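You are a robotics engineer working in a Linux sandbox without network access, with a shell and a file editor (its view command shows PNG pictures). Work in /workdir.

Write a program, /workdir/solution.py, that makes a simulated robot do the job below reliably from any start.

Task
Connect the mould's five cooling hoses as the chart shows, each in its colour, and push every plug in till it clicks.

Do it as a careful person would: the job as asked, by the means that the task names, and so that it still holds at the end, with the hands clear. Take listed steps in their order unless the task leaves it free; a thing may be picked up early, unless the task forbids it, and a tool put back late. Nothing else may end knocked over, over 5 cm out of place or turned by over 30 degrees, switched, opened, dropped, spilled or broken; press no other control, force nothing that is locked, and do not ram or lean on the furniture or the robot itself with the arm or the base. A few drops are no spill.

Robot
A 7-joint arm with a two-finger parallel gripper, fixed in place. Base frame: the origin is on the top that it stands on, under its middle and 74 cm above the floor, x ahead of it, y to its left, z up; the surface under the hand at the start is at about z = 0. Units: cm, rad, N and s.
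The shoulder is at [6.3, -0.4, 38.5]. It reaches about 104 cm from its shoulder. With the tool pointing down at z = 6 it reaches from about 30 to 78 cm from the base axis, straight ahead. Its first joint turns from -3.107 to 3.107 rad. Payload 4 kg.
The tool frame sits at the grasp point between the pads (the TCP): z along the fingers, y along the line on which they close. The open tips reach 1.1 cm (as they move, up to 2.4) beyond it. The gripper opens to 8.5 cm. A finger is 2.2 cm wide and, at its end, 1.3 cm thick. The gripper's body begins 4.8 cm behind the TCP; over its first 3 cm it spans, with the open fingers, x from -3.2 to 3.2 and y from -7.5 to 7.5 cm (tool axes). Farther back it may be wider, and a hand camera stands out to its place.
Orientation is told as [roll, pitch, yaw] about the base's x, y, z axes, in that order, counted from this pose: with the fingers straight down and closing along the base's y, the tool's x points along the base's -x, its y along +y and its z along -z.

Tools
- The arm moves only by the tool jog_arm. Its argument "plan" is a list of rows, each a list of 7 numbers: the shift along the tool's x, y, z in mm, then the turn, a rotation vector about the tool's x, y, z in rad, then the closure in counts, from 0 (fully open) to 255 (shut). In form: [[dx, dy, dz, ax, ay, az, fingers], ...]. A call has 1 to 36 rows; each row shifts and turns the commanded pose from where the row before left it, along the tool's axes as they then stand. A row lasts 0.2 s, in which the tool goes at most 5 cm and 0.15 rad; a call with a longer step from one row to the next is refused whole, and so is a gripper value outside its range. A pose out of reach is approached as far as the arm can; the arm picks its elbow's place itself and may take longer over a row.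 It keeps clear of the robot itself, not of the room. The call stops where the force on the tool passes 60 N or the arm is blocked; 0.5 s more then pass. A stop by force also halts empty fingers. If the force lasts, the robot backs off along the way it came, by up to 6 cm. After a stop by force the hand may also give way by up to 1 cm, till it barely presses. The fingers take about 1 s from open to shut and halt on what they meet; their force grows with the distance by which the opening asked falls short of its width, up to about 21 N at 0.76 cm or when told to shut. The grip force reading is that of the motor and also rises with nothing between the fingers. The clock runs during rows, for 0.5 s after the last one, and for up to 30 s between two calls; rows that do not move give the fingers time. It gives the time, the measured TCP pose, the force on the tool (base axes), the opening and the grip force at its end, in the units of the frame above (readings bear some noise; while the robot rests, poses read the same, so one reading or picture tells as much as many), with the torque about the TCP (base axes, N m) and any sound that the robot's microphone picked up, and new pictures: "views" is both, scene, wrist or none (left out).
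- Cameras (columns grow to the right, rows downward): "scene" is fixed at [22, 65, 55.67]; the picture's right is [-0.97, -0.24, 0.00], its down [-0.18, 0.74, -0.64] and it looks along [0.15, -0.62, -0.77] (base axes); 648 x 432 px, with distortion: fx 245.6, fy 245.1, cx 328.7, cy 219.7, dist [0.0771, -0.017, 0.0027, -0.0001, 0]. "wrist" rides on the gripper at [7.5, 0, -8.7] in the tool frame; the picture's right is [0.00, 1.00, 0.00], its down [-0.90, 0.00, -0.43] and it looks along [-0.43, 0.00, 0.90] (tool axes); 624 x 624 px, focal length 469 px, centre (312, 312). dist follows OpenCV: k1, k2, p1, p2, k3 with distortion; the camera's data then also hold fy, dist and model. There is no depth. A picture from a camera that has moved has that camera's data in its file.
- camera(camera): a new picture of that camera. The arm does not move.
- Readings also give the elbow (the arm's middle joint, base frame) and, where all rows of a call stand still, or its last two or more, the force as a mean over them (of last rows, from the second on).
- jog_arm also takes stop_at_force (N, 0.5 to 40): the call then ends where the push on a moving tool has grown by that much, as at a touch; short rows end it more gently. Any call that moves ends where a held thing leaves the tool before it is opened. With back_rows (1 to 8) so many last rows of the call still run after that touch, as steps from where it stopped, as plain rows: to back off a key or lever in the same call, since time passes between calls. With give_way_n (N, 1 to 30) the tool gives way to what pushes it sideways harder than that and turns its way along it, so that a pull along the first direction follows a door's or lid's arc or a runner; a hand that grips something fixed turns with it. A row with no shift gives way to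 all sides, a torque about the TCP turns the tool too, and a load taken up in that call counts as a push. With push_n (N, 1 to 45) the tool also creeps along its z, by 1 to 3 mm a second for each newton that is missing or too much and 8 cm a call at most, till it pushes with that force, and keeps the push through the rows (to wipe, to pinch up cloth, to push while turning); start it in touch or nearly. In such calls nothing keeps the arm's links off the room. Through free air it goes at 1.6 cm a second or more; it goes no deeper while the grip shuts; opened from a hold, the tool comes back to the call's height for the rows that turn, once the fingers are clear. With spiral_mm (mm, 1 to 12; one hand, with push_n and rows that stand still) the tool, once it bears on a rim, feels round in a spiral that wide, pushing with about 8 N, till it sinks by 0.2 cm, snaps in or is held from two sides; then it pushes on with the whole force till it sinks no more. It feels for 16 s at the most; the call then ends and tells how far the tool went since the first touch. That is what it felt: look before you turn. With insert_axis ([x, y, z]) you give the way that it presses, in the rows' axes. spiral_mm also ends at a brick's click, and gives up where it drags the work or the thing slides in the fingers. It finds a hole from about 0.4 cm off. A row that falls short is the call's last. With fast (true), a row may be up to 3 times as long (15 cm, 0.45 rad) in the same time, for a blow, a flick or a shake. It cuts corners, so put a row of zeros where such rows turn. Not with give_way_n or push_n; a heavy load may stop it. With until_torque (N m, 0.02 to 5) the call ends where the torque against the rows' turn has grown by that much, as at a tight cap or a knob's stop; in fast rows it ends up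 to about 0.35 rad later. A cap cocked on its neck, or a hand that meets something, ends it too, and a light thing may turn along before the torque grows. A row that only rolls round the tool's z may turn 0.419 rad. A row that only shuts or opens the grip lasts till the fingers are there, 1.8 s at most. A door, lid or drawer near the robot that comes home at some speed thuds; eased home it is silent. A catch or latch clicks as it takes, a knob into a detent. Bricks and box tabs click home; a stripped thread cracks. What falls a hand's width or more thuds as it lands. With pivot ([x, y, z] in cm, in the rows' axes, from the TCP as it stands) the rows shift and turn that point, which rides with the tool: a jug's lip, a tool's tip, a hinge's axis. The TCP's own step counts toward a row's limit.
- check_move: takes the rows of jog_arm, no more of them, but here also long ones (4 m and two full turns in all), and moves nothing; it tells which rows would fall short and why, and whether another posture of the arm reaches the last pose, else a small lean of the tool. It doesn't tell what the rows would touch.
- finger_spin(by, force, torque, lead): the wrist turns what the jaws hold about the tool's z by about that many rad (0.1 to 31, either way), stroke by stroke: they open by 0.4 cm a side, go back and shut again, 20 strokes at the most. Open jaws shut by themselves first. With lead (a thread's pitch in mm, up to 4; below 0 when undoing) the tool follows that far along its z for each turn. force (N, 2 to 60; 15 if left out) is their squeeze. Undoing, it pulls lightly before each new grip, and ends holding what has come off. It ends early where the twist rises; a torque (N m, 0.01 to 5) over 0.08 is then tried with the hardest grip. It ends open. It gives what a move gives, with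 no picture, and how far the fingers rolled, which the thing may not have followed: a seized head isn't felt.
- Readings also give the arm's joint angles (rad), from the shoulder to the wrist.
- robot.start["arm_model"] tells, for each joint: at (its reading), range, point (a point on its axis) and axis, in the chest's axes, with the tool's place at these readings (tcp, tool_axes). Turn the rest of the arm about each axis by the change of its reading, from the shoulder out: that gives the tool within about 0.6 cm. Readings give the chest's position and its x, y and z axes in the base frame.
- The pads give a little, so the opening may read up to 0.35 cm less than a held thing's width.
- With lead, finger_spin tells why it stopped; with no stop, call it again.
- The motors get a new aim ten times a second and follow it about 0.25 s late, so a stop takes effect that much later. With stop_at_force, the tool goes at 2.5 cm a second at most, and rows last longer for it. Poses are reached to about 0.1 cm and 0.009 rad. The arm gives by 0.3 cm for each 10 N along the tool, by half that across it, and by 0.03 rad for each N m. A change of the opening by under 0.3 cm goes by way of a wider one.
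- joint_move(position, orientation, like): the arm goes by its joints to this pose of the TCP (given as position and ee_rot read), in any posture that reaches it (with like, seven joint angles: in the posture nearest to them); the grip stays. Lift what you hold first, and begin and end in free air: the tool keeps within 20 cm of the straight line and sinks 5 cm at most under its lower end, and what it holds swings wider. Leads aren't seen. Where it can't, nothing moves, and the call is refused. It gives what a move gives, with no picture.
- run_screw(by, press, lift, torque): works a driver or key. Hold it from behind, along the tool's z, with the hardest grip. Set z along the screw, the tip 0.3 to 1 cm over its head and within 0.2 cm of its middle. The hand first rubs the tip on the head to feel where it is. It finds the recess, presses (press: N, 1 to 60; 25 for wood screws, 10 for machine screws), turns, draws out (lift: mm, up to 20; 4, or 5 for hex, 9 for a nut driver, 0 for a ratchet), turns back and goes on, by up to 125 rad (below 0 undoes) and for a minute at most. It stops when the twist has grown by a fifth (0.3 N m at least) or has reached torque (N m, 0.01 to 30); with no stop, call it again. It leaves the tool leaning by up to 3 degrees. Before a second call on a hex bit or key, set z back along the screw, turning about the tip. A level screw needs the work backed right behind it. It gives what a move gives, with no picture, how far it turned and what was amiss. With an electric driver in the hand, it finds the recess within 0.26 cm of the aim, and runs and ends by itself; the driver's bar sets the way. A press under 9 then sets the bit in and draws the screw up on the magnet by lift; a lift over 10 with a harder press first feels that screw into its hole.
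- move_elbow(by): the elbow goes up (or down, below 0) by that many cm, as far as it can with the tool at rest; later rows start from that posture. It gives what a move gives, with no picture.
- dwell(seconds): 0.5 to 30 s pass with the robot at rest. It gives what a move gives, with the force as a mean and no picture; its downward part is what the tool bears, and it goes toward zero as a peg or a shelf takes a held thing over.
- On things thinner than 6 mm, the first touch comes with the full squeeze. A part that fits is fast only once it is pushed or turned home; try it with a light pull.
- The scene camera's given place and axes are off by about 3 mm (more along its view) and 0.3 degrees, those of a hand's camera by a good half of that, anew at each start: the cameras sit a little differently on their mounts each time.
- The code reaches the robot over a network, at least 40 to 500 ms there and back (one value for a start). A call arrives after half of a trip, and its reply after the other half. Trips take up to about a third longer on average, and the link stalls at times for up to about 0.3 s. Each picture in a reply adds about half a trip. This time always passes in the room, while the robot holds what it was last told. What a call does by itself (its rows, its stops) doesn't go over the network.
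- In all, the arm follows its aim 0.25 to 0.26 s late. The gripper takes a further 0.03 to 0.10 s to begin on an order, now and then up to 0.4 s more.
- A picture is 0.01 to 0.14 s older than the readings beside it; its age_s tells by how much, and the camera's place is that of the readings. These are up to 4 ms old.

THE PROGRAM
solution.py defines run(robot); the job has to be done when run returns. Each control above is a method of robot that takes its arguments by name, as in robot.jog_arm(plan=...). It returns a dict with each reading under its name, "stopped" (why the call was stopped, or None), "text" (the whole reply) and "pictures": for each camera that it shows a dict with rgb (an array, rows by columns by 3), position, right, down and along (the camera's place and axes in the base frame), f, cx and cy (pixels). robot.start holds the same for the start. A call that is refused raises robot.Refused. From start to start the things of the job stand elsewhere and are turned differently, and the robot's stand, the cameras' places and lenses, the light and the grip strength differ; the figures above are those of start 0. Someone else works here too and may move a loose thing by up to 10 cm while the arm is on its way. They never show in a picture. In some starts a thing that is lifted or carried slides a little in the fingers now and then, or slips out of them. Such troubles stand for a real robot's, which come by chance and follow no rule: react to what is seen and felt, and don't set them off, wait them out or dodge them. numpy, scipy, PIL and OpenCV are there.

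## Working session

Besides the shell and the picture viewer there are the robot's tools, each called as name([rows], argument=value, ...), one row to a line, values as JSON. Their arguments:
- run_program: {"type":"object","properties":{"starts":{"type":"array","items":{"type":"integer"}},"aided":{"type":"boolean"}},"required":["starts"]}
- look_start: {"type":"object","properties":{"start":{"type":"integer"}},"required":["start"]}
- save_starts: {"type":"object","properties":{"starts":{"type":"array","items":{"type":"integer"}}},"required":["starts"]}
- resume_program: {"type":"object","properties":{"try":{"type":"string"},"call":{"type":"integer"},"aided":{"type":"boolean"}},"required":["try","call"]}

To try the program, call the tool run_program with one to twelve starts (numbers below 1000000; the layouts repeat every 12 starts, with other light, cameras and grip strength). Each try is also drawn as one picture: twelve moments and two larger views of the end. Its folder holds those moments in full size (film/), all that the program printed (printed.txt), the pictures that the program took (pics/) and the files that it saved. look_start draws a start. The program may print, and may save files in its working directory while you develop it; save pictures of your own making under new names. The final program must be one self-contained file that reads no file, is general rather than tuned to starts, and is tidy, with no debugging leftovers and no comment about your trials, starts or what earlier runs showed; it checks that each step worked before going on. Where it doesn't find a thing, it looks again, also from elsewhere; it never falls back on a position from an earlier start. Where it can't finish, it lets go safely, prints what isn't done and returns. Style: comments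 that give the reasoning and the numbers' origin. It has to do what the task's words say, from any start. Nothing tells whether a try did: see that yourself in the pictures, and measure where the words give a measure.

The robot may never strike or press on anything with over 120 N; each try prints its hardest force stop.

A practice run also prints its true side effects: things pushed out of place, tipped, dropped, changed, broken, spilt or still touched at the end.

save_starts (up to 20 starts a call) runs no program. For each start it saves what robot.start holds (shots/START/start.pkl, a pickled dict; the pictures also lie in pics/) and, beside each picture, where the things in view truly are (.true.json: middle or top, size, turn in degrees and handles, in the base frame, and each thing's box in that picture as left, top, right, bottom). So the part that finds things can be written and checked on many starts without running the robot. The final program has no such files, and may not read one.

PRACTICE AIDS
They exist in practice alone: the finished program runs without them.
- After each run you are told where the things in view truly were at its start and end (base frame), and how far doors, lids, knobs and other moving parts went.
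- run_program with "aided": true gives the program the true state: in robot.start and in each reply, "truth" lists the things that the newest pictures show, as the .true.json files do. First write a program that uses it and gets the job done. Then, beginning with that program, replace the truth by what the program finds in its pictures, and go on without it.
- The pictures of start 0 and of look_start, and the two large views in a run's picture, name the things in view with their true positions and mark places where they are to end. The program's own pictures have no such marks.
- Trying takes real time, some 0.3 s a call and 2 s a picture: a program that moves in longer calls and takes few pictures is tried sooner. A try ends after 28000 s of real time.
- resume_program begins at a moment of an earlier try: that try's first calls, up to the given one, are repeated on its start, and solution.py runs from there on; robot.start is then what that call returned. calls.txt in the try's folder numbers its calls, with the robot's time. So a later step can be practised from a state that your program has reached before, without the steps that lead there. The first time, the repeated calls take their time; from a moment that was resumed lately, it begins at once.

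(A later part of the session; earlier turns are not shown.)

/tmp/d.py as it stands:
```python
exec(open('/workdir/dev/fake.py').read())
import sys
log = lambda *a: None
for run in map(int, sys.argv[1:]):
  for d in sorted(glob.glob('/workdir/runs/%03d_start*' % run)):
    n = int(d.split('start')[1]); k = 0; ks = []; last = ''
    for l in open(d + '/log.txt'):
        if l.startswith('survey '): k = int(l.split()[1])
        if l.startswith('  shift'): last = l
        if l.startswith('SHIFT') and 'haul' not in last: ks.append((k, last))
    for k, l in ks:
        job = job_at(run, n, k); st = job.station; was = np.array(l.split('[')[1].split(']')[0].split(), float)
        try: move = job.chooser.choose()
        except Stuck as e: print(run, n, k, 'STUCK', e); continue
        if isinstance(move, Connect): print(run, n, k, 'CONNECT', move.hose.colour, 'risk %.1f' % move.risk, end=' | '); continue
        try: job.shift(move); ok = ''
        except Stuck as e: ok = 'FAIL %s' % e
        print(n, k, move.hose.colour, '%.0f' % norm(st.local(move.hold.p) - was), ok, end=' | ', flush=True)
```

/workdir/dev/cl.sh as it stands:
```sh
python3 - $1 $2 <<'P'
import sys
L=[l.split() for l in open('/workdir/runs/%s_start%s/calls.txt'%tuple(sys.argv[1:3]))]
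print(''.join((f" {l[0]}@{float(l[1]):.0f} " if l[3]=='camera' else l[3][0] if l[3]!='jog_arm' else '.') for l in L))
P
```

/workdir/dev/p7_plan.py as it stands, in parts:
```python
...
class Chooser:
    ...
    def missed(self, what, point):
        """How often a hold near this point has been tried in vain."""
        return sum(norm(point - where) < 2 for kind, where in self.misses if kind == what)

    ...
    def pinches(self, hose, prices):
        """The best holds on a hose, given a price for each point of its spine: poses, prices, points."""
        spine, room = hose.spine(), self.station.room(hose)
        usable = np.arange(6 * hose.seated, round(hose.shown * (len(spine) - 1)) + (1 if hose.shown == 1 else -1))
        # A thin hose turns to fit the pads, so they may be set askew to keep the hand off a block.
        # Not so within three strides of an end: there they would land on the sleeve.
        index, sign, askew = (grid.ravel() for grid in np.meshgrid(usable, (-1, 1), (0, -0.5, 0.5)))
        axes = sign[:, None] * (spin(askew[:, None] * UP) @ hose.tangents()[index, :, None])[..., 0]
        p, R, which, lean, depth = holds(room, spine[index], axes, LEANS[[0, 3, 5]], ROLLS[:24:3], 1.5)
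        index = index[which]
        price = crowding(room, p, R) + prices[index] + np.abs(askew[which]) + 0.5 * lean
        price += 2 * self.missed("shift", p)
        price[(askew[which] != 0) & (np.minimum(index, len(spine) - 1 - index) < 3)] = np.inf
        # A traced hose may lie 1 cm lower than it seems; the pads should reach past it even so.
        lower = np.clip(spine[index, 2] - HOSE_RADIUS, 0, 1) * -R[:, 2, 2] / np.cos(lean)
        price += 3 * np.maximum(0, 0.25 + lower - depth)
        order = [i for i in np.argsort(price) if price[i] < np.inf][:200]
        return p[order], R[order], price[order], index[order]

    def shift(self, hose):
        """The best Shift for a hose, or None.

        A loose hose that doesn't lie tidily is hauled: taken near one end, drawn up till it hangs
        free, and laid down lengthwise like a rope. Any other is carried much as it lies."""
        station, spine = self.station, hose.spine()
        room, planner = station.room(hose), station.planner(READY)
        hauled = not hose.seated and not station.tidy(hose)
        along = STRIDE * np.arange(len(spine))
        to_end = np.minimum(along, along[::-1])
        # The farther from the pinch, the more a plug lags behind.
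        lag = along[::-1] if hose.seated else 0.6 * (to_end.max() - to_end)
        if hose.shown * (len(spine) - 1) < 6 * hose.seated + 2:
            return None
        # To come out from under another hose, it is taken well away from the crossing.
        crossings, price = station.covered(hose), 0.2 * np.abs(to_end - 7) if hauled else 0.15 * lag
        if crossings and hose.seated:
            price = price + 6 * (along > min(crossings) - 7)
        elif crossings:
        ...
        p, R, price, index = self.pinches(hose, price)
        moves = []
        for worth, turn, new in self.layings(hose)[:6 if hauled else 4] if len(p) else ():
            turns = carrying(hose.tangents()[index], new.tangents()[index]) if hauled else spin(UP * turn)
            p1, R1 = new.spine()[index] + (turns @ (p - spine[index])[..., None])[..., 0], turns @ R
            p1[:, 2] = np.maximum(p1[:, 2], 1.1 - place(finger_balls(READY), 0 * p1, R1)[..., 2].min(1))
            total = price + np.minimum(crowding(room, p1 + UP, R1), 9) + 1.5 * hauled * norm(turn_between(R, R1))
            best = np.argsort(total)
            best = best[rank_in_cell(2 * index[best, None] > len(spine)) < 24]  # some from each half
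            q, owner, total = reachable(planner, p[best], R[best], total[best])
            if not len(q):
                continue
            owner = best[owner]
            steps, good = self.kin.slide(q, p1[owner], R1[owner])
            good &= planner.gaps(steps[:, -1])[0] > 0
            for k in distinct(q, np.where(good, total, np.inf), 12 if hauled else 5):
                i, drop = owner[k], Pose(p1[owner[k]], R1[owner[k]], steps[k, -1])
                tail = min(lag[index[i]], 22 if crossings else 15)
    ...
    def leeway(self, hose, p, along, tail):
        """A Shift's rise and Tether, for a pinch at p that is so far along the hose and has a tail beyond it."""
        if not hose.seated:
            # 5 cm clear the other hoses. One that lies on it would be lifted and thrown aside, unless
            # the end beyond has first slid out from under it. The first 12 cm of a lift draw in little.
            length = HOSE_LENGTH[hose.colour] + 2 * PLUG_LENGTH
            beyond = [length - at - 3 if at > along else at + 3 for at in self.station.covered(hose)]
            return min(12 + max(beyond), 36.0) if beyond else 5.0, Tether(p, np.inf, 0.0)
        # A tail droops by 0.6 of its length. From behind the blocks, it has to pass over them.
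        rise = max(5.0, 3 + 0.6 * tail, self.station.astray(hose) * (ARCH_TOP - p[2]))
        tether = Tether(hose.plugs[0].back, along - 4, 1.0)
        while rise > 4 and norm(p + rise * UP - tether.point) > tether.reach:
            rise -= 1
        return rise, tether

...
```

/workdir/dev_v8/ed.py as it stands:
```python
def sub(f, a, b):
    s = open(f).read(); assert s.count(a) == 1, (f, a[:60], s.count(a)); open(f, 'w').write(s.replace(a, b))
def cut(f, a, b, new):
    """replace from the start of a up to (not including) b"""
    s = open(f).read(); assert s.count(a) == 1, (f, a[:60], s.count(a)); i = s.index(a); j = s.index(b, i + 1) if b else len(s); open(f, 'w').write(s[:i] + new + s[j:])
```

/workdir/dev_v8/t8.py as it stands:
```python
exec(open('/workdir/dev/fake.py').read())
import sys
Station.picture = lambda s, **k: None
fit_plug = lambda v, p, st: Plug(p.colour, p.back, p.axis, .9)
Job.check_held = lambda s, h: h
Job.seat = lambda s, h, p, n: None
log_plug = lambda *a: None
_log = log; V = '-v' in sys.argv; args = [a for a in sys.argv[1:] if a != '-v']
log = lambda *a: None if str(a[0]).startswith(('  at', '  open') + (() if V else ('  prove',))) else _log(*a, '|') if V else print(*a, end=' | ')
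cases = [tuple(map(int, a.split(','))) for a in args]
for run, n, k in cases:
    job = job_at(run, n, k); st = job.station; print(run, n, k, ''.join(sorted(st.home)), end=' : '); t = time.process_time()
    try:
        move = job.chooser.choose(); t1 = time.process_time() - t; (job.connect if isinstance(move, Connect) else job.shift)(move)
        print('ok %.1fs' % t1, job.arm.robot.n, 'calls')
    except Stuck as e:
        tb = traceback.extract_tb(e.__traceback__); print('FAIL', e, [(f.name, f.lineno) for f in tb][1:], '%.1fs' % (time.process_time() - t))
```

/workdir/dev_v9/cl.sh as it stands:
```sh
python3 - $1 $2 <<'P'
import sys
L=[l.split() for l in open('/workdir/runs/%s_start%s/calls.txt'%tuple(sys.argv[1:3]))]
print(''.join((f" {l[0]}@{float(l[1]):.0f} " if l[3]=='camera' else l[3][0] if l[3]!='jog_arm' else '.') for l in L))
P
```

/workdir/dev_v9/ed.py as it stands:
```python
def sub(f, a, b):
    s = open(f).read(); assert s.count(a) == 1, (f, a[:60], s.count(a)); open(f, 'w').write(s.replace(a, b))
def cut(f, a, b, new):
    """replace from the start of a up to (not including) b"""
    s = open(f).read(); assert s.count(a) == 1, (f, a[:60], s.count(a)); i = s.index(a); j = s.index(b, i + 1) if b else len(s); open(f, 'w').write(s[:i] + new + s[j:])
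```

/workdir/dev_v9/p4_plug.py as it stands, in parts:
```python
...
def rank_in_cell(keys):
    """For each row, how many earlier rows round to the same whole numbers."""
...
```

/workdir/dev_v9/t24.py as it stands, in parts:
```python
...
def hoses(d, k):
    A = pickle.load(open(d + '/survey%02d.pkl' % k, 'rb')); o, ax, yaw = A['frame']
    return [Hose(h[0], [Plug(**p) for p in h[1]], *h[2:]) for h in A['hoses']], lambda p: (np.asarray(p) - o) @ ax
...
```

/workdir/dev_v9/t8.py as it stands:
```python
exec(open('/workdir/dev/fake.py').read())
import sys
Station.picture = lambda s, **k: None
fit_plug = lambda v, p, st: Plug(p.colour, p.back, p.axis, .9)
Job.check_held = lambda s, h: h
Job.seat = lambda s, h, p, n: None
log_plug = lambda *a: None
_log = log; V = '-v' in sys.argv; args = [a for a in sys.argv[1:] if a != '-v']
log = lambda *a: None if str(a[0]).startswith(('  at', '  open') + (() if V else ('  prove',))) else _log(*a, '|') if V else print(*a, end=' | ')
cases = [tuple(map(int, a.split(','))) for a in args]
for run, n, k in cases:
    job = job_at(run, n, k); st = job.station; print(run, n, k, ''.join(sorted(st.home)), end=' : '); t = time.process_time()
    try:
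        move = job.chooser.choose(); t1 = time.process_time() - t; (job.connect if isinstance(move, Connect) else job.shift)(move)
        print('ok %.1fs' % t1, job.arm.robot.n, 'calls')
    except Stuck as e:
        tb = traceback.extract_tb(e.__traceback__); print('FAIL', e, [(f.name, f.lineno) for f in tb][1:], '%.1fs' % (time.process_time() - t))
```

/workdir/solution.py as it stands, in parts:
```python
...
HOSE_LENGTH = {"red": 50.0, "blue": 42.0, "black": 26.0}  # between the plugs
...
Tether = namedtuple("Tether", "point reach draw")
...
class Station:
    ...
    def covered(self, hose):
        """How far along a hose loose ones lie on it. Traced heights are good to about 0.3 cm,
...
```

```bash
cd /workdir; export OMP_NUM_THREADS=1; grep -n -A9 "^survey 2 " runs/041_start102/log.txt | cut -c1-150; cp dev/p7_plan.py /tmp/p7_new.py; cp dev_v9/p7_plan.py dev/p7_plan.py; python3 dev/t8.py 41,102,2 41,105,12 41,97,7 2>&1 | cut -c1-260; cp /tmp/p7_new.py dev/p7_plan.py; ls shots | tr '\n' ' '
```

```text
25:survey 2 4 views t 162 cpu 19
26-    red 0.18 5 [-40  20   1] 0.88 top 21
27-    red 0.19 [21 15  1] 0.91 [-33  11   1] 0.69 top 1
28-    blue 0.16 [-34  23   1] 0.85 [13 25  1] 0.89 top 1
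29-    blue 0.24 [-36  17   1] 0.63 [10 17  1] 0.87 top 1
30-    black 0.21 [-24  18   1] 0.72 [ 5 10  1] 0.80 top 1
31-  shift red price 2.2 1.5 turn 110 rise 5 [-38.78  19.91   2.67] -> [27.29 20.61  2.92]
32-SHIFT red
33-  at grip [ 0.03  0.03 -0.02] None
34-  opening 1.46
41 102 2 5 :   shift red price 2.2 1.5 turn 110 rise 5 [-38.78  19.91   2.67] -> [27.29 20.61  2.92] | SHIFT red |   leave [25.48 16.85  8.54] [23.16 25.54 28.62] False | ok 3.3s 29 calls
41 105 12 2356ABCD :   shift black price 0.6 2.7 turn 4 rise 5 [-12.6    7.83   2.7 ] -> [-23.78  18.19   2.94] | SHIFT black |   leave [-26.97  20.45   8.75] [-29.29  29.13  28.83] False | ok 2.6s 32 calls
41 97 7 35D : CONNECT blue 1 B price 2.4 risk 1.0 lean 45 |   side 75 fall -0 |   leave [-16.67  17.88  25.3 ] [-12.32   1.63  39.47] False | ok 0.9s 21 calls
0 1 10 11 2 3 4 5 6 7 8 84 9 90 
```

```bash
cd /workdir; export OMP_NUM_THREADS=1; cat > /tmp/e.py <<'E'
from ed import *
sub('p7_plan.py', '''        # Not so within three strides of an end: there they would land on the sleeve.
''', '''        # Within three strides of an end that is a poorer choice: they may land on the sleeve.
''')
sub('p7_plan.py', '''        price[(askew[which] != 0) & (np.minimum(index, len(spine) - 1 - index) < 3)] = np.inf
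''', '''        price += 1.5 * (askew[which] != 0) * (np.minimum(index, len(spine) - 1 - index) < 3)
''')
E
(cd dev; PYTHONPATH=. python3 /tmp/e.py);  timeout 570 python3 /tmp/d.py 41
```

```text
100 2 red 0  | 100 8 red 0  | 101 4 red 0  | 101 13 black 0  | 41 102 2 STUCK no plug can be reached
103 11 black 0  | 104 10 black 0  | 105 10 black 2  | 105 11 black 0  | 105 12 black 1  | 106 6 red 0  | 107 11 black 0  | 96 5 red 0  | 96 6 red 0  | 96 7 red 25  | 96 8 red 11  | 96 16 black 0  | 41 97 7 CONNECT blue risk 1.0 | 97 14 black 0  | 98 10 black 0  | 99 4 red 10  | 99 11 black 0  | 
```

```bash
cd /workdir; export OMP_NUM_THREADS=1; cat > /tmp/e.py <<'E'
from ed import *
sub('p7_plan.py', '''    def shift(self, hose):
        """The best Shift for a hose, or None.

        A loose hose that doesn't lie tidily is hauled: taken near one end, drawn up till it hangs
        free, and laid down lengthwise like a rope. Any other is carried much as it lies."""
''', '''    def shift(self, hose):
        """The best Shift for a hose, or None. Near the ends of the arm's reach few pinches will do,
        so if the handiest give nothing, all are tried."""
        return self.shift_among(hose, 24) or self.shift_among(hose, 400)

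    def shift_among(self, hose, count):
        """The best Shift by one of the count cheapest pinches on each half of a hose, or None.

        A loose hose that doesn't lie tidily is hauled: taken near one end, drawn up till it hangs
        free, and laid down lengthwise like a rope. Any other is carried much as it lies."""
''')
sub('p7_plan.py', '''            best = best[rank_in_cell(2 * index[best, None] > len(spine)) < 24]  # some from each half
''', '''            best = best[rank_in_cell(2 * index[best, None] > len(spine)) < count]
''')
sub('p7_plan.py', "if price[i] < np.inf][:200]", "if price[i] < np.inf][:400]")
E
(cd dev; PYTHONPATH=. python3 /tmp/e.py); python3 dev/t8.py 41,102,2 41,96,5 41,105,12 2>&1 | cut -c1-300; grep -n "def rank_in_cell" -A10 dev/p*.py | cut -d- -f3-
```

```text
41 102 2 5 :   shift red price 2.2 4.6 turn 110 rise 11 [-22.14   5.76  15.84] -> [ 8.27  9.87 15.84] | SHIFT red |   leave [ 5.19  7.47 18.61] [-6.7  19.38 32.78] False | ok 3.8s 28 calls
41 96 5 3BD :   shift red price 1.7 2.9 turn 9 rise 5 [14.35  8.82  2.51] -> [12.11 15.06  2.96] | SHIFT red |   leave [12.22 15.17  9.96] [12.21 24.16 30.04] False | ok 2.2s 29 calls
41 105 12 2356ABCD :   shift black price 0.6 4.2 turn 4 rise 5 [-12.6    7.83   2.7 ] -> [-23.78  18.19   2.94] | SHIFT black |   leave [-26.97  20.45   8.75] [-29.29  29.13  28.83] False | ok 2.4s 32 calls
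dev/p4_plug.py:218:def rank_in_cell(keys):
    """For each row, how many earlier rows round to the same whole numbers."""
    cells = np.round(keys).astype(np.int64) @ (997 ** np.arange(keys.shape[1]))
    order = np.argsort(cells, kind="stable")
    rank = np.empty(len(cells), int)
    rank[order] = np.arange(len(cells)) - np.searchsorted(cells[order], cells[order])
    return rank


def trace(views, plug, room, goal=None):
    """Follow the hose from a plug for its whole length, keeping the best ways at each stride.
```

```bash
cd /workdir; export OMP_NUM_THREADS=1; cat > /tmp/e.py <<'E'
from ed import *
sub('p7_plan.py', '''        # Within three strides of an end that is a poorer choice: they may land on the sleeve.
''', '')
sub('p7_plan.py', '''        price += 1.5 * (askew[which] != 0) * (np.minimum(index, len(spine) - 1 - index) < 3)
''', '')
sub('p7_plan.py', 'price += 2 * self.missed("shift", p)', 'price += 3 * self.missed("shift", p)')
E
(cd dev; PYTHONPATH=. python3 /tmp/e.py); timeout 570 python3 /tmp/d.py 41; diff dev_v9/p7_plan.py dev/p7_plan.py; diff dev_v9/p8_job.py dev/p8_job.py
```

```text
100 2 red 0  | 100 8 red 0  | 101 4 red 0  | 101 13 black 0  | 102 2 red 0  | 103 11 black 0  | 104 10 black 0  | 105 10 black 0  | 105 11 black 2  | 105 12 black 1  | 106 6 red 0  | 107 11 black 0  | 96 5 red 0  | 96 6 red 0  | 96 7 red 25  | 96 8 red 0  | 96 16 black 0  | 41 97 7 CONNECT blue risk 1.0 | 97 14 black 0  | 98 10 black 0  | 99 4 red 0  | 99 11 black 0  | 268c268
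<         price += 2 * self.missed("shift", p)
---
>         price += 3 * self.missed("shift", p)
272c272
<         order = [i for i in np.argsort(price) if price[i] < np.inf][:200]
---
>         order = [i for i in np.argsort(price) if price[i] < np.inf][:400]
276c276,281
<         """The best Shift for a hose, or None.
---
>         """The best Shift for a hose, or None. Near the ends of the arm's reach few pinches will do,
>         so if the handiest give nothing, all are tried."""
>         return self.shift_among(hose, 24) or self.shift_among(hose, 400)
> 
>     def shift_among(self, hose, count):
>         """The best Shift by one of the count cheapest pinches on each half of a hose, or None.
303c308
<             best = best[rank_in_cell(2 * index[best, None] > len(spine)) < 24]  # some from each half
---
>             best = best[rank_in_cell(2 * index[best, None] > len(spine)) < count]
74c74
<         self.carry(move.hose, *way, by_feel=len(move.descent) > 1)
---
>         self.carry(move.hose, *way, by_feel=True)
```

```bash
cd /workdir; cat > /tmp/e.py <<'E'
from ed import *
cut('p7_plan.py', '''            # 5 cm clear the other hoses. One that lies on it''', '''        # A tail droops by 0.6''', '''            # 5 cm clear the other hoses. One that lies on it would be lifted and thrown aside, unless
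            # the end beyond has slid out from under it first. The first 12 cm of a lift draw in
            # little, and 36 cm is about as high as the arm gets at the mould's far end.
            length = HOSE_LENGTH[hose.colour] + 2 * 2.2  # of the spine; a plug's tip is 3.2 cm beyond it
            beyond = [3.2 + (length - at if at > along else at) for at in self.station.covered(hose)]
            return min(12 + max(beyond), 36.0) if beyond else 5.0, Tether(p, np.inf, 0.0)
''')
E
(cd dev; PYTHONPATH=. python3 /tmp/e.py); OMP_NUM_THREADS=1 python3 dev/t8.py 41,96,1 41,98,5 41,99,8 2>&1 | cut -c1-260; python3 dev/strip.py /workdir/solution.py; cp solution.py final_v2.py; diff final_v1.py final_v2.py
```

```text
41 96 1  :   shift blue price 1.1 0.7 turn 1 rise 24 [-2.76 17.89  2.48] -> [12.05 17.    2.95] haul 5 [-32.   0.  40.] extra 0.0 tilt 0.00 | SHIFT blue |   leave [12.05 17.    9.95] [12.04 25.99 30.03] False | ok 19.7s 35 calls
41 98 5 35BD :   shift red price 0.3 1.3 turn 3 rise 36 [-23.39  19.59   2.72] -> [-24.45  17.     3.01] haul 4 [35.4  0.  27.4] extra 2.0 tilt 0.70 |   shift red price 0.4 1.3 turn 3 rise 36 [-23.39  19.59   2.72] -> [-31.45  17.     3.01] haul 4 [35.4  0.  3
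41 99 8 235BCD :   shift blue price 0.4 1.8 turn 3 rise 34 [-37.95   9.32   2.73] -> [-31.95  17.     3.01] haul 30 [32.4  0.  40.4] extra 0.3 tilt 0.70 | SHIFT blue |   leave [-28.99  17.01   9.36] [-26.69  25.69  29.44] False | ok 6.5s 32 calls
2077 lines
319c319,321
<         merit = np.minimum(hard, 2).sum(1) + 0.4 * np.minimum(soft, 1.5).sum(1) + 4 * WAYS_OUT @ unit(liked)
---
>         # To pass near a hose matters little, but a hand that runs into one tugs at its plugs.
>         room = np.minimum(hard, 2) + 0.4 * np.minimum(soft, 1.5) + 1.5 * np.minimum(soft, 0)
>         merit = room.sum(1) + 4 * WAYS_OUT @ unit(liked)
1691c1693
<         price += 2 * self.missed("shift", p)
---
>         price += 3 * self.missed("shift", p)
1695c1697
<         order = [i for i in np.argsort(price) if price[i] < np.inf][:200]
---
>         order = [i for i in np.argsort(price) if price[i] < np.inf][:400]
1699c1701,1706
<         """The best Shift for a hose, or None.
---
>         """The best Shift for a hose, or None. Near the ends of the arm's reach few pinches will do,
>         so if the handiest give nothing, all are tried."""
>         return self.shift_among(hose, 24) or self.shift_among(hose, 400)
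> 
>     def shift_among(self, hose, count):
>         """The best Shift by one of the count cheapest pinches on each half of a hose, or None.
1726c1733
<             best = best[rank_in_cell(2 * index[best, None] > len(spine)) < 24]  # some from each half
---
>             best = best[rank_in_cell(2 * index[best, None] > len(spine)) < count]
1754c1761,1766
<             return 5.0, Tether(p, np.inf, 0.0)  # 5 cm clear the other hoses
---
>             # 5 cm clear the other hoses. One that lies on it would be lifted and thrown aside, unless
>             # the end beyond has slid out from under it first. The first 12 cm of a lift draw in
>             # little, and 36 cm is about as high as the arm gets at the mould's far end.
>             length = HOSE_LENGTH[hose.colour] + 2 * 2.2  # of the spine; a plug's tip is 3.2 cm beyond it
>             beyond = [3.2 + (length - at if at > along else at) for at in self.station.covered(hose)]
>             return min(12 + max(beyond), 36.0) if beyond else 5.0, Tether(p, np.inf, 0.0)
1860c1872
<         self.carry(move.hose, *way, by_feel=len(move.descent) > 1)
---
>         self.carry(move.hose, *way, by_feel=True)
1903c1915,1916
<         # The hose may lie on the hand, which therefore leaves level, and to the side away from it.
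---
>         # The hose may lie on the hand, which therefore leaves level, and to the side away from it;
>         # but always somewhat to the front, since the arches stand behind.
1905c1918,1919
<         self.withdraw(10, outward + 0.2 * UP + 0.9 * aside)
---
>         way, front = outward + 0.2 * UP + 0.9 * aside, station.axes[:, 1]
>         self.withdraw(10, way + max(0.0, 0.4 - way @ front) * front)
```

run_program(starts=[108,109,110,111,112,113,114,115,116,117,118,119])

```text
start 108: the program ran to its end; ended at 1185 s after 546 calls; force stops 0; side effects: none; picture: runs/042_start108/film.png
truly, at the start (base frame, cm): blue hose middle [38.4, 35.4, 0.8]; hose plug middle [61.6, 36.7, 0.8], turned 137.0 degrees; hose plug middle [16.4, 28.3, 1.5], turned -86.0 degrees; red hose middle [34.2, 33.9, 0.5]; hose plug middle [61.7, 32.8, 0.8], turned 160.0 degrees; hose plug middle [6.9, 36.7, 0.8], turned 174.0 degrees; blue hose middle [31.4, 28.6, 0.5]; hose plug middle [54.9, 28.8, 0.8], turned 7.0 degrees; hose plug middle [7.9, 28.9, 0.8], turned -7.0 degrees; black hose middle [36.4, 19.0, 0.5]; hose plug middle [51.9, 18.6, 0.8], turned 5.0 degrees; hose plug middle [20.9, 20.1, 0.8], turned -5.0 degrees; red hose middle [40.8, 21.1, 0.5]; hose plug middle [68.2, 17.8, 0.8], turned 143.0 degrees; hose plug middle [13.5, 24.3, 0.8], turned 180.0 degrees; hose chart middle [62.0, -6.5, 13.3], turned 178.0 degrees
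truly, at the end (base frame, cm): blue hose middle [38.4, 7.8, 21.8]; hose plug middle [50.5, 8.2, 11.6], turned -120.0 degrees; hose plug middle [27.8, 8.2, 9.1], turned 35.0 degrees; red hose middle [32.6, 9.0, 24.0]; hose plug middle [44.5, 8.2, 11.6], turned -105.0 degrees; hose plug middle [22.2, 8.2, 9.1], turned -31.0 degrees; blue hose middle [35.6, 12.2, 22.3]; hose plug middle [44.5, 13.8, 11.6], turned -105.0 degrees; hose plug middle [27.8, 13.8, 9.1], turned 114.0 degrees; black hose middle [52.8, 14.3, 20.1]; hose plug middle [50.5, 13.8, 11.6], turned 149.0 degrees; hose plug middle [55.5, 13.8, 11.6], turned -45.0 degrees; red hose middle [38.4, 11.5, 22.2]; hose plug middle [55.5, 8.2, 11.6], turned -90.0 degrees; hose plug middle [22.2, 13.8, 9.1], turned 36.0 degrees

start 109: the program ran to its end; ended at 1635 s after 685 calls; force stops 0; side effects: none; picture: runs/042_start109/film.png
truly, at the start (base frame, cm): blue hose middle [23.8, 63.5, 0.5]; hose plug middle [42.3, 77.8, 0.8], turned -151.0 degrees; hose plug middle [5.2, 49.3, 0.8], turned -151.0 degrees; red hose middle [15.7, 47.2, 1.0]; hose plug middle [25.4, 72.5, 1.0], turned -101.0 degrees; hose plug middle [0.8, 24.4, 0.8], turned 46.0 degrees; blue hose middle [19.8, 58.1, 0.8]; hose plug middle [32.3, 78.0, 0.8], turned 38.0 degrees; hose plug middle [6.1, 39.2, 0.8], turned 47.0 degrees; black hose middle [26.1, 48.1, 0.5]; hose plug middle [36.1, 60.0, 0.8], turned 113.0 degrees; hose plug middle [15.9, 36.4, 0.8], turned 47.0 degrees; red hose middle [21.1, 48.5, 0.7]; hose plug middle [41.6, 66.7, 0.8], turned 47.0 degrees; hose plug middle [-0.9, 32.0, 0.8], turned 39.0 degrees
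truly, at the end (base frame, cm): blue hose middle [31.6, 37.2, 21.6]; hose plug middle [40.5, 45.0, 11.6], turned 13.0 degrees; hose plug middle [24.4, 29.0, 9.1], turned -10.0 degrees; red hose middle [30.5, 38.2, 22.4]; hose plug middle [44.1, 48.6, 11.6], turned -52.0 degrees; hose plug middle [16.6, 29.0, 9.1], turned -149.0 degrees; blue hose middle [26.3, 38.5, 22.4]; hose plug middle [32.3, 44.8, 11.6], turned 29.0 degrees; hose plug middle [20.5, 33.0, 9.1], turned 150.0 degrees; black hose middle [38.4, 51.2, 20.1]; hose plug middle [36.5, 49.1, 11.6], turned -16.0 degrees; hose plug middle [40.1, 52.5, 11.6], turned -178.0 degrees; red hose middle [28.5, 32.5, 24.0]; hose plug middle [36.3, 40.8, 11.6], turned 68.0 degrees; hose plug middle [20.5, 25.0, 9.1], turned 149.0 degrees
Looking again: the fingers didn't close on what they were to take.

start 110: the program ran to its end; ended at 1184 s after 526 calls; force stops 0; side effects: none; picture: runs/042_start110/film.png
truly, at the start (base frame, cm): blue hose middle [52.5, 45.8, 0.5]; hose plug middle [76.0, 46.8, 0.8], turned 178.0 degrees; hose plug middle [29.0, 45.2, 0.8], turned -167.0 degrees; red hose middle [56.5, 37.5, 0.5]; hose plug middle [83.6, 32.7, 0.8], turned 67.0 degrees; hose plug middle [29.3, 40.2, 0.8], turned 21.0 degrees; blue hose middle [45.4, 34.9, 0.7]; hose plug middle [68.5, 38.9, 0.8], turned -175.0 degrees; hose plug middle [22.3, 31.1, 0.8], turned -14.0 degrees; black hose middle [47.2, 29.4, 0.5]; hose plug middle [62.7, 29.3, 0.8], turned 0.0 degrees; hose plug middle [31.7, 29.4, 0.8], turned 1.0 degrees; red hose middle [55.9, 32.5, 0.7]; hose plug middle [83.3, 30.8, 0.8], turned 80.0 degrees; hose plug middle [28.7, 36.1, 0.8], turned 169.0 degrees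; hose chart middle [89.0, 4.8, 13.3], turned -162.0 degrees
truly, at the end (base frame, cm): blue hose middle [49.0, 17.6, 21.8]; hose plug middle [60.5, 18.2, 11.6], turned -26.0 degrees; hose plug middle [37.8, 18.2, 9.1], turned 120.0 degrees; red hose middle [48.4, 20.6, 22.4]; hose plug middle [65.5, 18.3, 11.6], turned -135.0 degrees; hose plug middle [32.2, 23.8, 9.1], turned -134.0 degrees; blue hose middle [45.7, 23.5, 22.5]; hose plug middle [54.5, 23.9, 11.7], turned -89.0 degrees; hose plug middle [37.8, 23.8, 9.1], turned 165.0 degrees; black hose middle [62.7, 24.4, 20.0]; hose plug middle [60.5, 23.8, 11.6], turned 119.0 degrees; hose plug middle [65.5, 23.8, 11.6], turned -45.0 degrees; red hose middle [43.6, 19.6, 23.9]; hose plug middle [32.2, 18.3, 9.1], turned -36.0 degrees; hose plug middle [54.5, 18.2, 11.6], turned 120.0 degrees

start 111: the program ran to its end; ended at 1314 s after 563 calls; force stops 0; side effects: none; picture: runs/042_start111/film.png
truly, at the start (base frame, cm): blue hose middle [28.1, 44.4, 0.5]; hose plug middle [44.6, 61.1, 0.8], turned -139.0 degrees; hose plug middle [11.3, 27.9, 0.8], turned -124.0 degrees; red hose middle [39.0, 48.6, 0.5]; hose plug middle [59.1, 67.5, 0.8], turned -151.0 degrees; hose plug middle [18.6, 30.2, 0.8], turned -135.0 degrees; blue hose middle [38.0, 29.4, 0.5]; hose plug middle [55.4, 45.2, 0.8], turned 58.0 degrees; hose plug middle [20.3, 13.9, 0.8], turned -87.0 degrees; black hose middle [46.3, 38.2, 1.0]; hose plug middle [54.8, 51.1, 0.8], turned 50.0 degrees; hose plug middle [36.4, 26.3, 0.9], turned -132.0 degrees; red hose middle [45.4, 43.7, 0.5]; hose plug middle [63.8, 64.1, 0.8], turned 123.0 degrees; hose plug middle [26.4, 23.8, 0.8], turned 61.0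 degrees
truly, at the end (base frame, cm): blue hose middle [49.9, 25.6, 21.7]; hose plug middle [58.2, 34.4, 11.6], turned -60.0 degrees; hose plug middle [42.2, 18.4, 9.1], turned 31.0 degrees; red hose middle [45.3, 23.0, 24.0]; hose plug middle [38.2, 14.4, 9.1], turned 75.0 degrees; hose plug middle [54.0, 30.2, 11.6], turned -179.0 degrees; blue hose middle [43.6, 28.0, 22.3]; hose plug middle [50.0, 34.2, 11.6], turned 51.0 degrees; hose plug middle [38.2, 22.3, 9.1], turned 91.0 degrees; black hose middle [55.5, 40.4, 20.0]; hose plug middle [54.2, 38.4, 11.6], turned 146.0 degrees; hose plug middle [57.8, 41.9, 11.6], turned 45.0 degrees; red hose middle [47.7, 27.7, 22.2]; hose plug middle [61.7, 38.0, 11.6], turned -46.0 degrees; hose plug middle [34.2, 18.4, 9.1], turned 75.0 degrees

start 112: the program ran to its end; ended at 1303 s after 527 calls; force stops 0; side effects: none; picture: runs/042_start112/film.png
truly, at the start (base frame, cm): blue hose middle [19.0, 61.3, 0.5]; hose plug middle [35.5, 78.1, 0.8], turned -139.0 degrees; hose plug middle [2.3, 44.8, 0.8], turned -124.0 degrees; red hose middle [16.8, 53.9, 0.5]; hose plug middle [36.1, 73.5, 0.8], turned -146.0 degrees; hose plug middle [-2.8, 34.6, 0.8], turned -133.0 degrees; blue hose middle [29.4, 55.4, 0.8]; hose plug middle [48.2, 69.3, 0.8], turned 42.0 degrees; hose plug middle [9.8, 42.5, 0.8], turned 39.0 degrees; black hose middle [30.0, 52.9, 0.5]; hose plug middle [38.7, 65.7, 0.8], turned 61.0 degrees; hose plug middle [20.1, 40.9, 0.8], turned 46.0 degrees; red hose middle [26.9, 54.0, 0.5]; hose plug middle [45.1, 74.6, 0.8], turned 55.0 degrees; hose plug middle [8.5, 33.7, 0.8], turned 34.0 degrees
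truly, at the end (base frame, cm): blue hose middle [36.0, 40.2, 21.7]; hose plug middle [44.1, 48.6, 11.6], turned 86.0 degrees; hose plug middle [28.0, 32.5, 9.1], turned 136.0 degrees; red hose middle [32.5, 35.6, 24.0]; hose plug middle [39.8, 44.3, 11.6], turned 14.0 degrees; hose plug middle [24.0, 28.6, 9.1], turned 165.0 degrees; blue hose middle [29.5, 41.6, 22.4]; hose plug middle [35.9, 48.3, 11.6], turned -67.0 degrees; hose plug middle [24.0, 36.5, 9.1], turned 109.0 degrees; black hose middle [42.3, 53.4, 20.1]; hose plug middle [43.7, 56.1, 11.6], turned -16.0 degrees; hose plug middle [40.1, 52.5, 11.6], turned 107.0 degrees; red hose middle [33.7, 42.4, 22.3]; hose plug middle [47.6, 52.1, 11.6], turned 75.0 degrees; hose plug middle [20.1, 32.5, 9.1], turned -150.0 degrees

start 113: the program ran to its end; ended at 1554 s after 605 calls; force stops 0; side effects: none; picture: runs/042_start113/film.png
truly, at the start (base frame, cm): blue hose middle [26.7, 48.5, 0.5]; hose plug middle [43.1, 65.3, 0.8], turned -139.0 degrees; hose plug middle [10.0, 32.0, 0.8], turned -124.0 degrees; red hose middle [35.0, 39.4, 1.0]; hose plug middle [49.5, 62.7, 0.8], turned 52.0 degrees; hose plug middle [18.7, 17.4, 0.8], turned 48.0 degrees; blue hose middle [40.5, 42.3, 0.7]; hose plug middle [59.3, 56.1, 0.8], turned 87.0 degrees; hose plug middle [19.3, 32.6, 0.8], turned 18.0 degrees; black hose middle [41.0, 39.2, 1.0]; hose plug middle [51.2, 51.0, 0.8], turned 142.0 degrees; hose plug middle [30.8, 27.6, 0.8], turned -44.0 degrees; red hose middle [37.4, 41.2, 0.5]; hose plug middle [56.3, 61.0, 0.8], turned 87.0 degrees; hose plug middle [16.1, 23.9, 0.8], turned 28.0 degrees; hose chart middle [77.6, 39.8, 13.3], turned -117.0 degrees
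truly, at the end (base frame, cm): blue hose middle [43.5, 25.1, 21.7]; hose plug middle [51.1, 34.4, 11.6], turned -61.0 degrees; hose plug middle [35.1, 18.4, 9.1], turned 93.0 degrees; red hose middle [38.2, 22.4, 24.0]; hose plug middle [46.9, 30.2, 11.6], turned -61.0 degrees; hose plug middle [31.1, 14.4, 9.1], turned -44.0 degrees; blue hose middle [36.3, 27.7, 22.4]; hose plug middle [42.9, 34.2, 11.6], turned -169.0 degrees; hose plug middle [31.1, 22.3, 9.1], turned -45.0 degrees; black hose middle [48.6, 40.4, 20.1]; hose plug middle [47.2, 38.4, 11.6], turned -155.0 degrees; hose plug middle [50.8, 41.9, 11.6], turned -59.0 degrees; red hose middle [41.0, 27.1, 22.3]; hose plug middle [54.7, 38.0, 11.6], turned -120.0 degrees; hose plug middle [27.2, 18.4, 9.1], turned 121.0 degrees

start 114: the program ran to its end; ended at 1711 s after 716 calls; force stops 0; side effects: none; picture: runs/042_start114/film.png
truly, at the start (base frame, cm): blue hose middle [13.8, 48.6, 0.5]; hose plug middle [29.7, 65.9, 0.8], turned -137.0 degrees; hose plug middle [-2.4, 31.5, 0.8], turned -121.0 degrees; red hose middle [12.8, 43.4, 0.5]; hose plug middle [31.9, 63.2, 0.8], turned -150.0 degrees; hose plug middle [-6.7, 24.0, 0.8], turned -132.0 degrees; blue hose middle [17.0, 42.4, 0.5]; hose plug middle [33.5, 59.2, 0.8], turned 62.0 degrees; hose plug middle [0.2, 25.9, 0.8], turned -117.0 degrees; black hose middle [22.4, 41.2, 1.0]; hose plug middle [34.7, 50.4, 0.8], turned 37.0 degrees; hose plug middle [8.4, 34.7, 1.4], turned 137.0 degrees; red hose middle [24.8, 44.4, 0.5]; hose plug middle [42.5, 65.4, 0.8], turned -163.0 degrees; hose plug middle [7.0, 23.4, 0.8], turned -116.0 degrees
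truly, at the end (base frame, cm): blue hose middle [32.0, 29.2, 21.8]; hose plug middle [40.5, 38.0, 11.6], turned -75.0 degrees; hose plug middle [24.5, 21.9, 9.1], turned 74.0 degrees; red hose middle [27.3, 28.0, 23.7]; hose plug middle [36.3, 33.7, 11.6], turned -59.0 degrees; hose plug middle [20.5, 18.0, 9.2], turned -175.0 degrees; blue hose middle [26.3, 30.7, 22.5]; hose plug middle [32.3, 37.7, 11.6], turned -141.0 degrees; hose plug middle [20.4, 25.9, 9.3], turned -175.0 degrees; black hose middle [38.5, 43.8, 20.1]; hose plug middle [36.6, 41.9, 11.6], turned -38.0 degrees; hose plug middle [40.1, 45.4, 11.6], turned -178.0 degrees; red hose middle [29.1, 32.7, 22.0]; hose plug middle [44.1, 41.5, 11.6], turned 120.0 degrees; hose plug middle [16.5, 22.0, 9.1], turned -15.0 degrees

start 115: the program ran to its end; ended at 1598 s after 603 calls; force stops 0; side effects: none; picture: runs/042_start115/film.png
truly, at the start (base frame, cm): blue hose middle [23.3, 64.5, 0.5]; hose plug middle [40.4, 80.6, 0.8], turned -142.0 degrees; hose plug middle [5.9, 48.7, 0.8], turned -122.0 degrees; red hose middle [18.7, 47.5, 0.9]; hose plug middle [41.6, 61.4, 1.1], turned 170.0 degrees; hose plug middle [0.0, 27.7, 0.8], turned -42.0 degrees; blue hose middle [20.5, 51.3, 0.8]; hose plug middle [37.6, 67.2, 0.8], turned 64.0 degrees; hose plug middle [1.5, 37.7, 0.8], turned 61.0 degrees; black hose middle [26.5, 47.5, 0.5]; hose plug middle [37.0, 58.8, 0.8], turned -89.0 degrees; hose plug middle [15.7, 36.3, 0.8], turned 46.0 degrees; red hose middle [23.8, 47.9, 0.5]; hose plug middle [41.3, 69.2, 0.8], turned 93.0 degrees; hose plug middle [6.0, 26.9, 0.8], turned 11.0 degrees
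truly, at the end (base frame, cm): blue hose middle [36.3, 40.0, 21.8]; hose plug middle [44.1, 48.6, 11.6], turned 10.0 degrees; hose plug middle [28.0, 32.5, 9.1], turned 165.0 degrees; red hose middle [33.3, 42.0, 22.2]; hose plug middle [47.6, 52.1, 11.6], turned -95.0 degrees; hose plug middle [20.1, 32.5, 9.1], turned -6.0 degrees; blue hose middle [30.9, 40.1, 22.1]; hose plug middle [35.9, 48.3, 11.6], turned -105.0 degrees; hose plug middle [24.1, 36.5, 9.1], turned 174.0 degrees; black hose middle [41.3, 54.5, 20.1]; hose plug middle [40.1, 52.6, 11.6], turned -178.0 degrees; hose plug middle [43.7, 56.1, 11.6], turned 1.0 degrees; red hose middle [30.5, 37.2, 24.0]; hose plug middle [39.8, 44.3, 11.6], turned 46.0 degrees; hose plug middle [24.0, 28.6, 9.1], turned -134.0 degrees

start 116: the program ran to its end; ended at 1369 s after 547 calls; force stops 0; side effects: none; picture: runs/042_start116/film.png
truly, at the start (base frame, cm): blue hose middle [53.8, -23.5, 0.5]; hose plug middle [69.5, -40.8, 0.8], turned 123.0 degrees; hose plug middle [39.9, -4.7, 0.8], turned 125.0 degrees; red hose middle [42.0, -13.3, 0.7]; hose plug middle [64.9, -27.7, 0.8], turned 157.0 degrees; hose plug middle [23.5, 6.6, 0.8], turned -157.0 degrees; blue hose middle [36.6, -13.9, 0.5]; hose plug middle [54.4, -29.4, 0.8], turned 134.0 degrees; hose plug middle [19.1, 1.8, 0.8], turned 151.0 degrees; black hose middle [36.9, -22.7, 0.9]; hose plug middle [46.1, -35.2, 0.8], turned -59.0 degrees; hose plug middle [26.9, -10.9, 0.9], turned 133.0 degrees; red hose middle [36.7, -21.1, 0.5]; hose plug middle [57.4, -38.8, 0.8], turned 119.0 degrees; hose plug middle [14.6, -4.9, 0.8], turned 173.0 degrees
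truly, at the end (base frame, cm): blue hose middle [29.6, -32.0, 21.8]; hose plug middle [38.0, -40.5, 11.6], turned -165.0 degrees; hose plug middle [22.0, -24.4, 9.1], turned 4.0 degrees; red hose middle [25.2, -27.7, 24.0]; hose plug middle [33.8, -36.3, 11.6], turned -164.0 degrees; hose plug middle [18.0, -20.5, 9.1], turned -30.0 degrees; blue hose middle [31.0, -26.2, 22.4]; hose plug middle [37.7, -32.3, 11.6], turned -150.0 degrees; hose plug middle [25.9, -20.5, 9.1], turned 50.0 degrees; black hose middle [44.0, -38.5, 20.1]; hose plug middle [42.0, -36.5, 11.6], turned -106.0 degrees; hose plug middle [45.5, -40.1, 11.6], turned 93.0 degrees; red hose middle [31.0, -30.7, 22.4]; hose plug middle [41.5, -44.0, 11.6], turned -134.0 degrees; hose plug middle [21.9, -16.6, 9.1], turned 105.0 degrees

start 117: the program ran to its end; ended at 1417 s after 596 calls; force stops 1, the hardest at 60 N; side effects: none; picture: runs/042_start117/film.png
truly, at the start (base frame, cm): blue hose middle [61.3, -32.3, 0.5]; hose plug middle [79.1, -47.7, 0.8], turned 134.0 degrees; hose plug middle [43.8, -16.6, 0.8], turned 151.0 degrees; red hose middle [46.8, -21.4, 0.5]; hose plug middle [65.6, -41.4, 0.8], turned 118.0 degrees; hose plug middle [28.4, -1.0, 0.8], turned 136.0 degrees; blue hose middle [41.9, -30.3, 0.5]; hose plug middle [61.5, -43.2, 0.8], turned 142.0 degrees; hose plug middle [22.4, -17.1, 0.8], turned 159.0 degrees; black hose middle [48.2, -43.7, 0.5]; hose plug middle [39.1, -31.1, 0.8], turned -59.0 degrees; red hose middle [48.6, -30.6, 0.5]; hose plug middle [69.6, -48.4, 0.8], turned 125.0 degrees; hose plug middle [28.0, -12.4, 0.8], turned 142.0 degrees
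truly, at the end (base frame, cm): blue hose middle [36.1, -36.3, 22.2]; hose plug middle [29.5, -31.1, 9.1], turned -162.0 degrees; hose plug middle [41.2, -42.9, 11.6], turned 75.0 degrees; red hose middle [34.9, -40.5, 22.3]; hose plug middle [45.1, -54.6, 11.6], turned -136.0 degrees; hose plug middle [25.5, -27.1, 9.1], turned -15.0 degrees; blue hose middle [33.0, -43.5, 21.8]; hose plug middle [41.6, -51.1, 11.7], turned -71.0 degrees; hose plug middle [25.5, -35.1, 9.1], turned 60.0 degrees; black hose middle [47.9, -43.9, 0.6]; hose plug middle [58.4, -55.5, 0.8], turned 49.0 degrees; hose plug middle [38.9, -31.3, 0.8], turned -149.0 degrees; red hose middle [29.2, -38.7, 24.0]; hose plug middle [37.3, -46.8, 11.6], turned -16.0 degrees; hose plug middle [21.5, -31.1, 9.1], turned 46.0 degrees
Looking again: the hose is caught.
Looking again: something is in the fingers' way.
Looking again: the hose is caught.
Looking again: something is in the fingers' way.
Looking again: the hose is caught.
Looking again: a black hose is trapped.
Looking again: a black hose is trapped.
Giving up: a black hose is trapped.
Not done: the black hose from 4 to 1.

start 118: the program ran to its end; ended at 1331 s after 532 calls; force stops 0; side effects: none; picture: runs/042_start118/film.png
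truly, at the start (base frame, cm): blue hose middle [61.9, 25.0, 0.5]; hose plug middle [85.4, 25.2, 0.8], turned 176.0 degrees; hose plug middle [38.4, 25.2, 0.8], turned -169.0 degrees; red hose middle [43.7, 22.2, 0.5]; hose plug middle [71.2, 21.9, 0.8], turned 166.0 degrees; hose plug middle [16.2, 23.1, 0.8], turned -179.0 degrees; blue hose middle [47.0, 18.0, 0.5]; hose plug middle [70.5, 18.2, 0.8], turned 176.0 degrees; hose plug middle [23.5, 18.2, 0.8], turned -170.0 degrees; black hose middle [59.5, 13.1, 0.5]; hose plug middle [74.9, 14.7, 0.8], turned 9.0 degrees; hose plug middle [44.0, 12.4, 0.8], turned -2.0 degrees; red hose middle [49.5, 11.2, 0.5]; hose plug middle [76.9, 12.8, 0.8], turned 166.0 degrees; hose plug middle [22.0, 11.1, 0.8], turned 176.0 degrees; hose chart middle [83.8, -24.6, 13.3], turned 163.0 degrees
truly, at the end (base frame, cm): blue hose middle [46.1, 4.5, 22.3]; hose plug middle [37.8, 3.8, 9.1], turned -57.0 degrees; hose plug middle [54.5, 3.8, 11.6], turned 121.0 degrees; red hose middle [42.5, -1.4, 24.0]; hose plug middle [54.5, -1.8, 11.6], turned -105.0 degrees; hose plug middle [32.2, -1.8, 9.1], turned 30.0 degrees; blue hose middle [48.5, -2.3, 21.8]; hose plug middle [60.5, -1.8, 11.6], turned -104.0 degrees; hose plug middle [37.8, -1.8, 9.1], turned 60.0 degrees; black hose middle [62.8, 3.3, 20.1]; hose plug middle [65.5, 3.8, 11.6], turned -49.0 degrees; hose plug middle [60.5, 3.8, 11.6], turned 57.0 degrees; red hose middle [48.7, 0.5, 22.3]; hose plug middle [65.5, -1.8, 11.6], turned -31.0 degrees; hose plug middle [32.2, 3.8, 9.1], turned 106.0 degrees

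start 119: the program ran to its end; ended at 1209 s after 524 calls; force stops 0; side effects: none; picture: runs/042_start119/film.png
truly, at the start (base frame, cm): blue hose middle [56.6, -10.0, 0.5]; hose plug middle [33.0, -10.0, 0.8], turned -4.0 degrees; hose plug middle [80.1, -10.4, 0.8], turned 10.0 degrees; red hose middle [52.4, 3.2, 0.5]; hose plug middle [24.9, 3.4, 0.8], turned -25.0 degrees; hose plug middle [79.8, 3.8, 0.8], turned -3.0 degrees; blue hose middle [46.1, 7.3, 5.9]; hose plug middle [41.9, 25.7, 2.4], turned -147.0 degrees; hose plug middle [60.5, -7.6, 0.9], turned 57.0 degrees; black hose middle [53.4, 6.4, 0.5]; hose plug middle [37.9, 7.1, 0.8], turned 179.0 degrees; hose plug middle [68.9, 5.5, 0.8], turned 176.0 degrees; red hose middle [45.3, -1.2, 0.5]; hose plug middle [18.6, -6.8, 0.8], turned 2.0 degrees; hose plug middle [72.6, 0.2, 0.8], turned 4.0 degrees; hose chart middle [37.5, 36.7, 13.3], turned 5.0 degrees
truly, at the end (base frame, cm): blue hose middle [56.1, 17.3, 21.8]; hose plug middle [44.5, 16.7, 11.6], turned 163.0 degrees; hose plug middle [67.2, 16.8, 9.1], turned -76.0 degrees; red hose middle [56.7, 14.3, 22.2]; hose plug middle [39.5, 16.8, 11.6], turned 90.0 degrees; hose plug middle [72.8, 11.2, 9.1], turned -146.0 degrees; blue hose middle [59.3, 10.5, 22.4]; hose plug middle [50.5, 11.2, 11.6], turned -105.0 degrees; hose plug middle [67.2, 11.1, 9.1], turned 17.0 degrees; black hose middle [41.6, 11.4, 20.2]; hose plug middle [39.5, 11.2, 11.6], turned 143.0 degrees; hose plug middle [44.5, 11.2, 11.6], turned -72.0 degrees; red hose middle [61.8, 15.7, 24.0]; hose plug middle [72.8, 16.7, 9.1], turned 148.0 degrees; hose plug middle [50.5, 16.8, 11.6], turned -54.0 degrees
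```

```bash
cd /workdir; sh dev/cl.sh 042 114; sh dev/cl.sh 042 117 | tail -c 700; grep -h "^  pull" runs/041_start*/log.txt | sed 's/.*\[//; s/\].*//' | awk '{print $3}' | sort -n | awk '{a[NR]=$1} END{print a[1], a[int(NR*.1)], a[int(NR/2)], a[int(NR*.9)], a[NR], NR}'; grep -h -A3 "^  poke" runs/041_start100/log.txt | cut -c1-90 | head -12
```

```text
.jjjj 6@9 jj 9@15 jj 12@20 jjj 16@28 j 18@34 jjjj 23@45 j 25@50 .jjj......j.j.j.j.j.j.j.j......jj. 60@200 jj 63@205 jjj 67@215 jj 70@219 .jjjj 76@241 j 78@244 ....jjjj 87@266 ...........jj. 102@303 jj 105@308 jjj 109@318 jj 112@322 .jj 116@335 j 118@338 .....jjj 127@358 ...........jj. 142@392 jj 145@398 jj 148@404 jjj 152@411 .jjjj 158@433 jj 161@438 .....jjjj 171@460 ...........jj. 186@496 jj 189@501 jjj 193@511 jj 196@516 .jj......j.j.j.j.j.j.j.j....jjj. 229@593 jj 232@598 jjj 236@608 jj 239@612 .jjj......j.j.j.j.j.j.j.j....jj. 272@690 jj 275@695 jjj 279@705 jj 282@710 .jjj......j.j.j.j.j.j.j.j....jj. 315@779 jj 318@784 jjj 322@794 jj 325@798 .jjj 330@812 j 332@814 .....jjj 341@837 ....................jjj. 366@915 jj 369@920 jjj 373@930 jj 376@935 .jjj......j.j.j.j.j.j.j.j......j. 410@1048 jj 413@1053 jj 416@1058 jjj 420@1067 .jjjj 426@1087 jj 429@1091 .....jjjjjj 441@1116 ...........jj. 456@1152 jj 459@1158 jj 462@1163 jj 465@1168 .jjj.....j.j.j.j.j.j.j.j....j. 496@1230 jj 499@1235 jjj 503@1245 jj 506@1250 .j 509@1258 jj 512@1262 .....jjj 521@1281 ...........jjj. 537@1318 jj 540@1324 jj 543@1329 jjj 547@1338 .jjjjj 554@1357 jjj 558@1362 ....jjjj 567@1383 ...........jj. 582@1420 jj 585@1425 jj 588@1430 jjj 592@1439 .jjj 597@1451 j 599@1454 .....jj 607@1471 ...........jj. 622@1505 jj 625@1512 jj 628@1517 jjj 632@1524 .jjj 637@1542 j 639@1545 .....jjjjdj 651@1569 ...........jj. 666@1608 jj 669@1612 jjj 673@1622 jj 676@1627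 .jjj 681@1638 j 683@1640 .....j 690@1654 ...........jj. 705@1692 jj 708@1696 jjj 712@1706 jj 715@1710 
.........jj. 370@893 jjj 374@900 jj 377@906 jjj 381@912 .jjjjjj........jj. 400@968 jj 403@973 jjjj 408@981 jj 411@986 .jjj....j. 422@1028 jj 425@1033 jjjj 430@1042 jj 433@1047 j 435@1050 jj 438@1055 jjj 442@1062 .jjjjjjjjj 453@1089 jj 456@1094 ........j. 467@1130 jjj 471@1137 jj 474@1143 jjj 478@1149 j 480@1153 jj 483@1158 jjj 487@1166 .jjjjjj....j. 501@1214 jj 504@1219 jjjj 509@1227 jj 512@1232 j 514@1236 jj 517@1241 jjj 521@1248 .jjjjjjjj........j. 541@1312 jj 544@1317 jj 547@1322 j 549@1326 j 551@1328 jj 554@1333 jjj 558@1341 j 560@1348 jj 563@1352 jj 566@1358 j 568@1361 j 570@1364 jj 573@1369 jjj 577@1377 j 579@1385 jj 582@1390 jj 585@1396 j 587@1400 j 589@1403 jj 592@1408 jjj 596@1417 
-2.12 -1.63 -1.46 -1.37 -1.27 118
  poke [ 0.04  0.1  -0.74]
  push 20 [-28.61  -1.22  10.54] snap True
  pull [ 0.08  0.1  -1.38]  stopped in row 4: the force on the tool changed by as much as 
  push 10 [-28.61  -1.23  10.54]  True
--
  poke [ 0.14 -0.01 -0.76]
  push 20 [-5.39 -0.87 13.07] snap True
  pull [ 0.14  0.01 -1.36]  stopped in row 5: the force on the tool changed by as much as 
  push 10 [-5.41 -0.86 13.06]  True
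--
  poke [ 0.07  0.09 -0.78]
  push 20 [-22.11  -0.94  10.51] snap True
```

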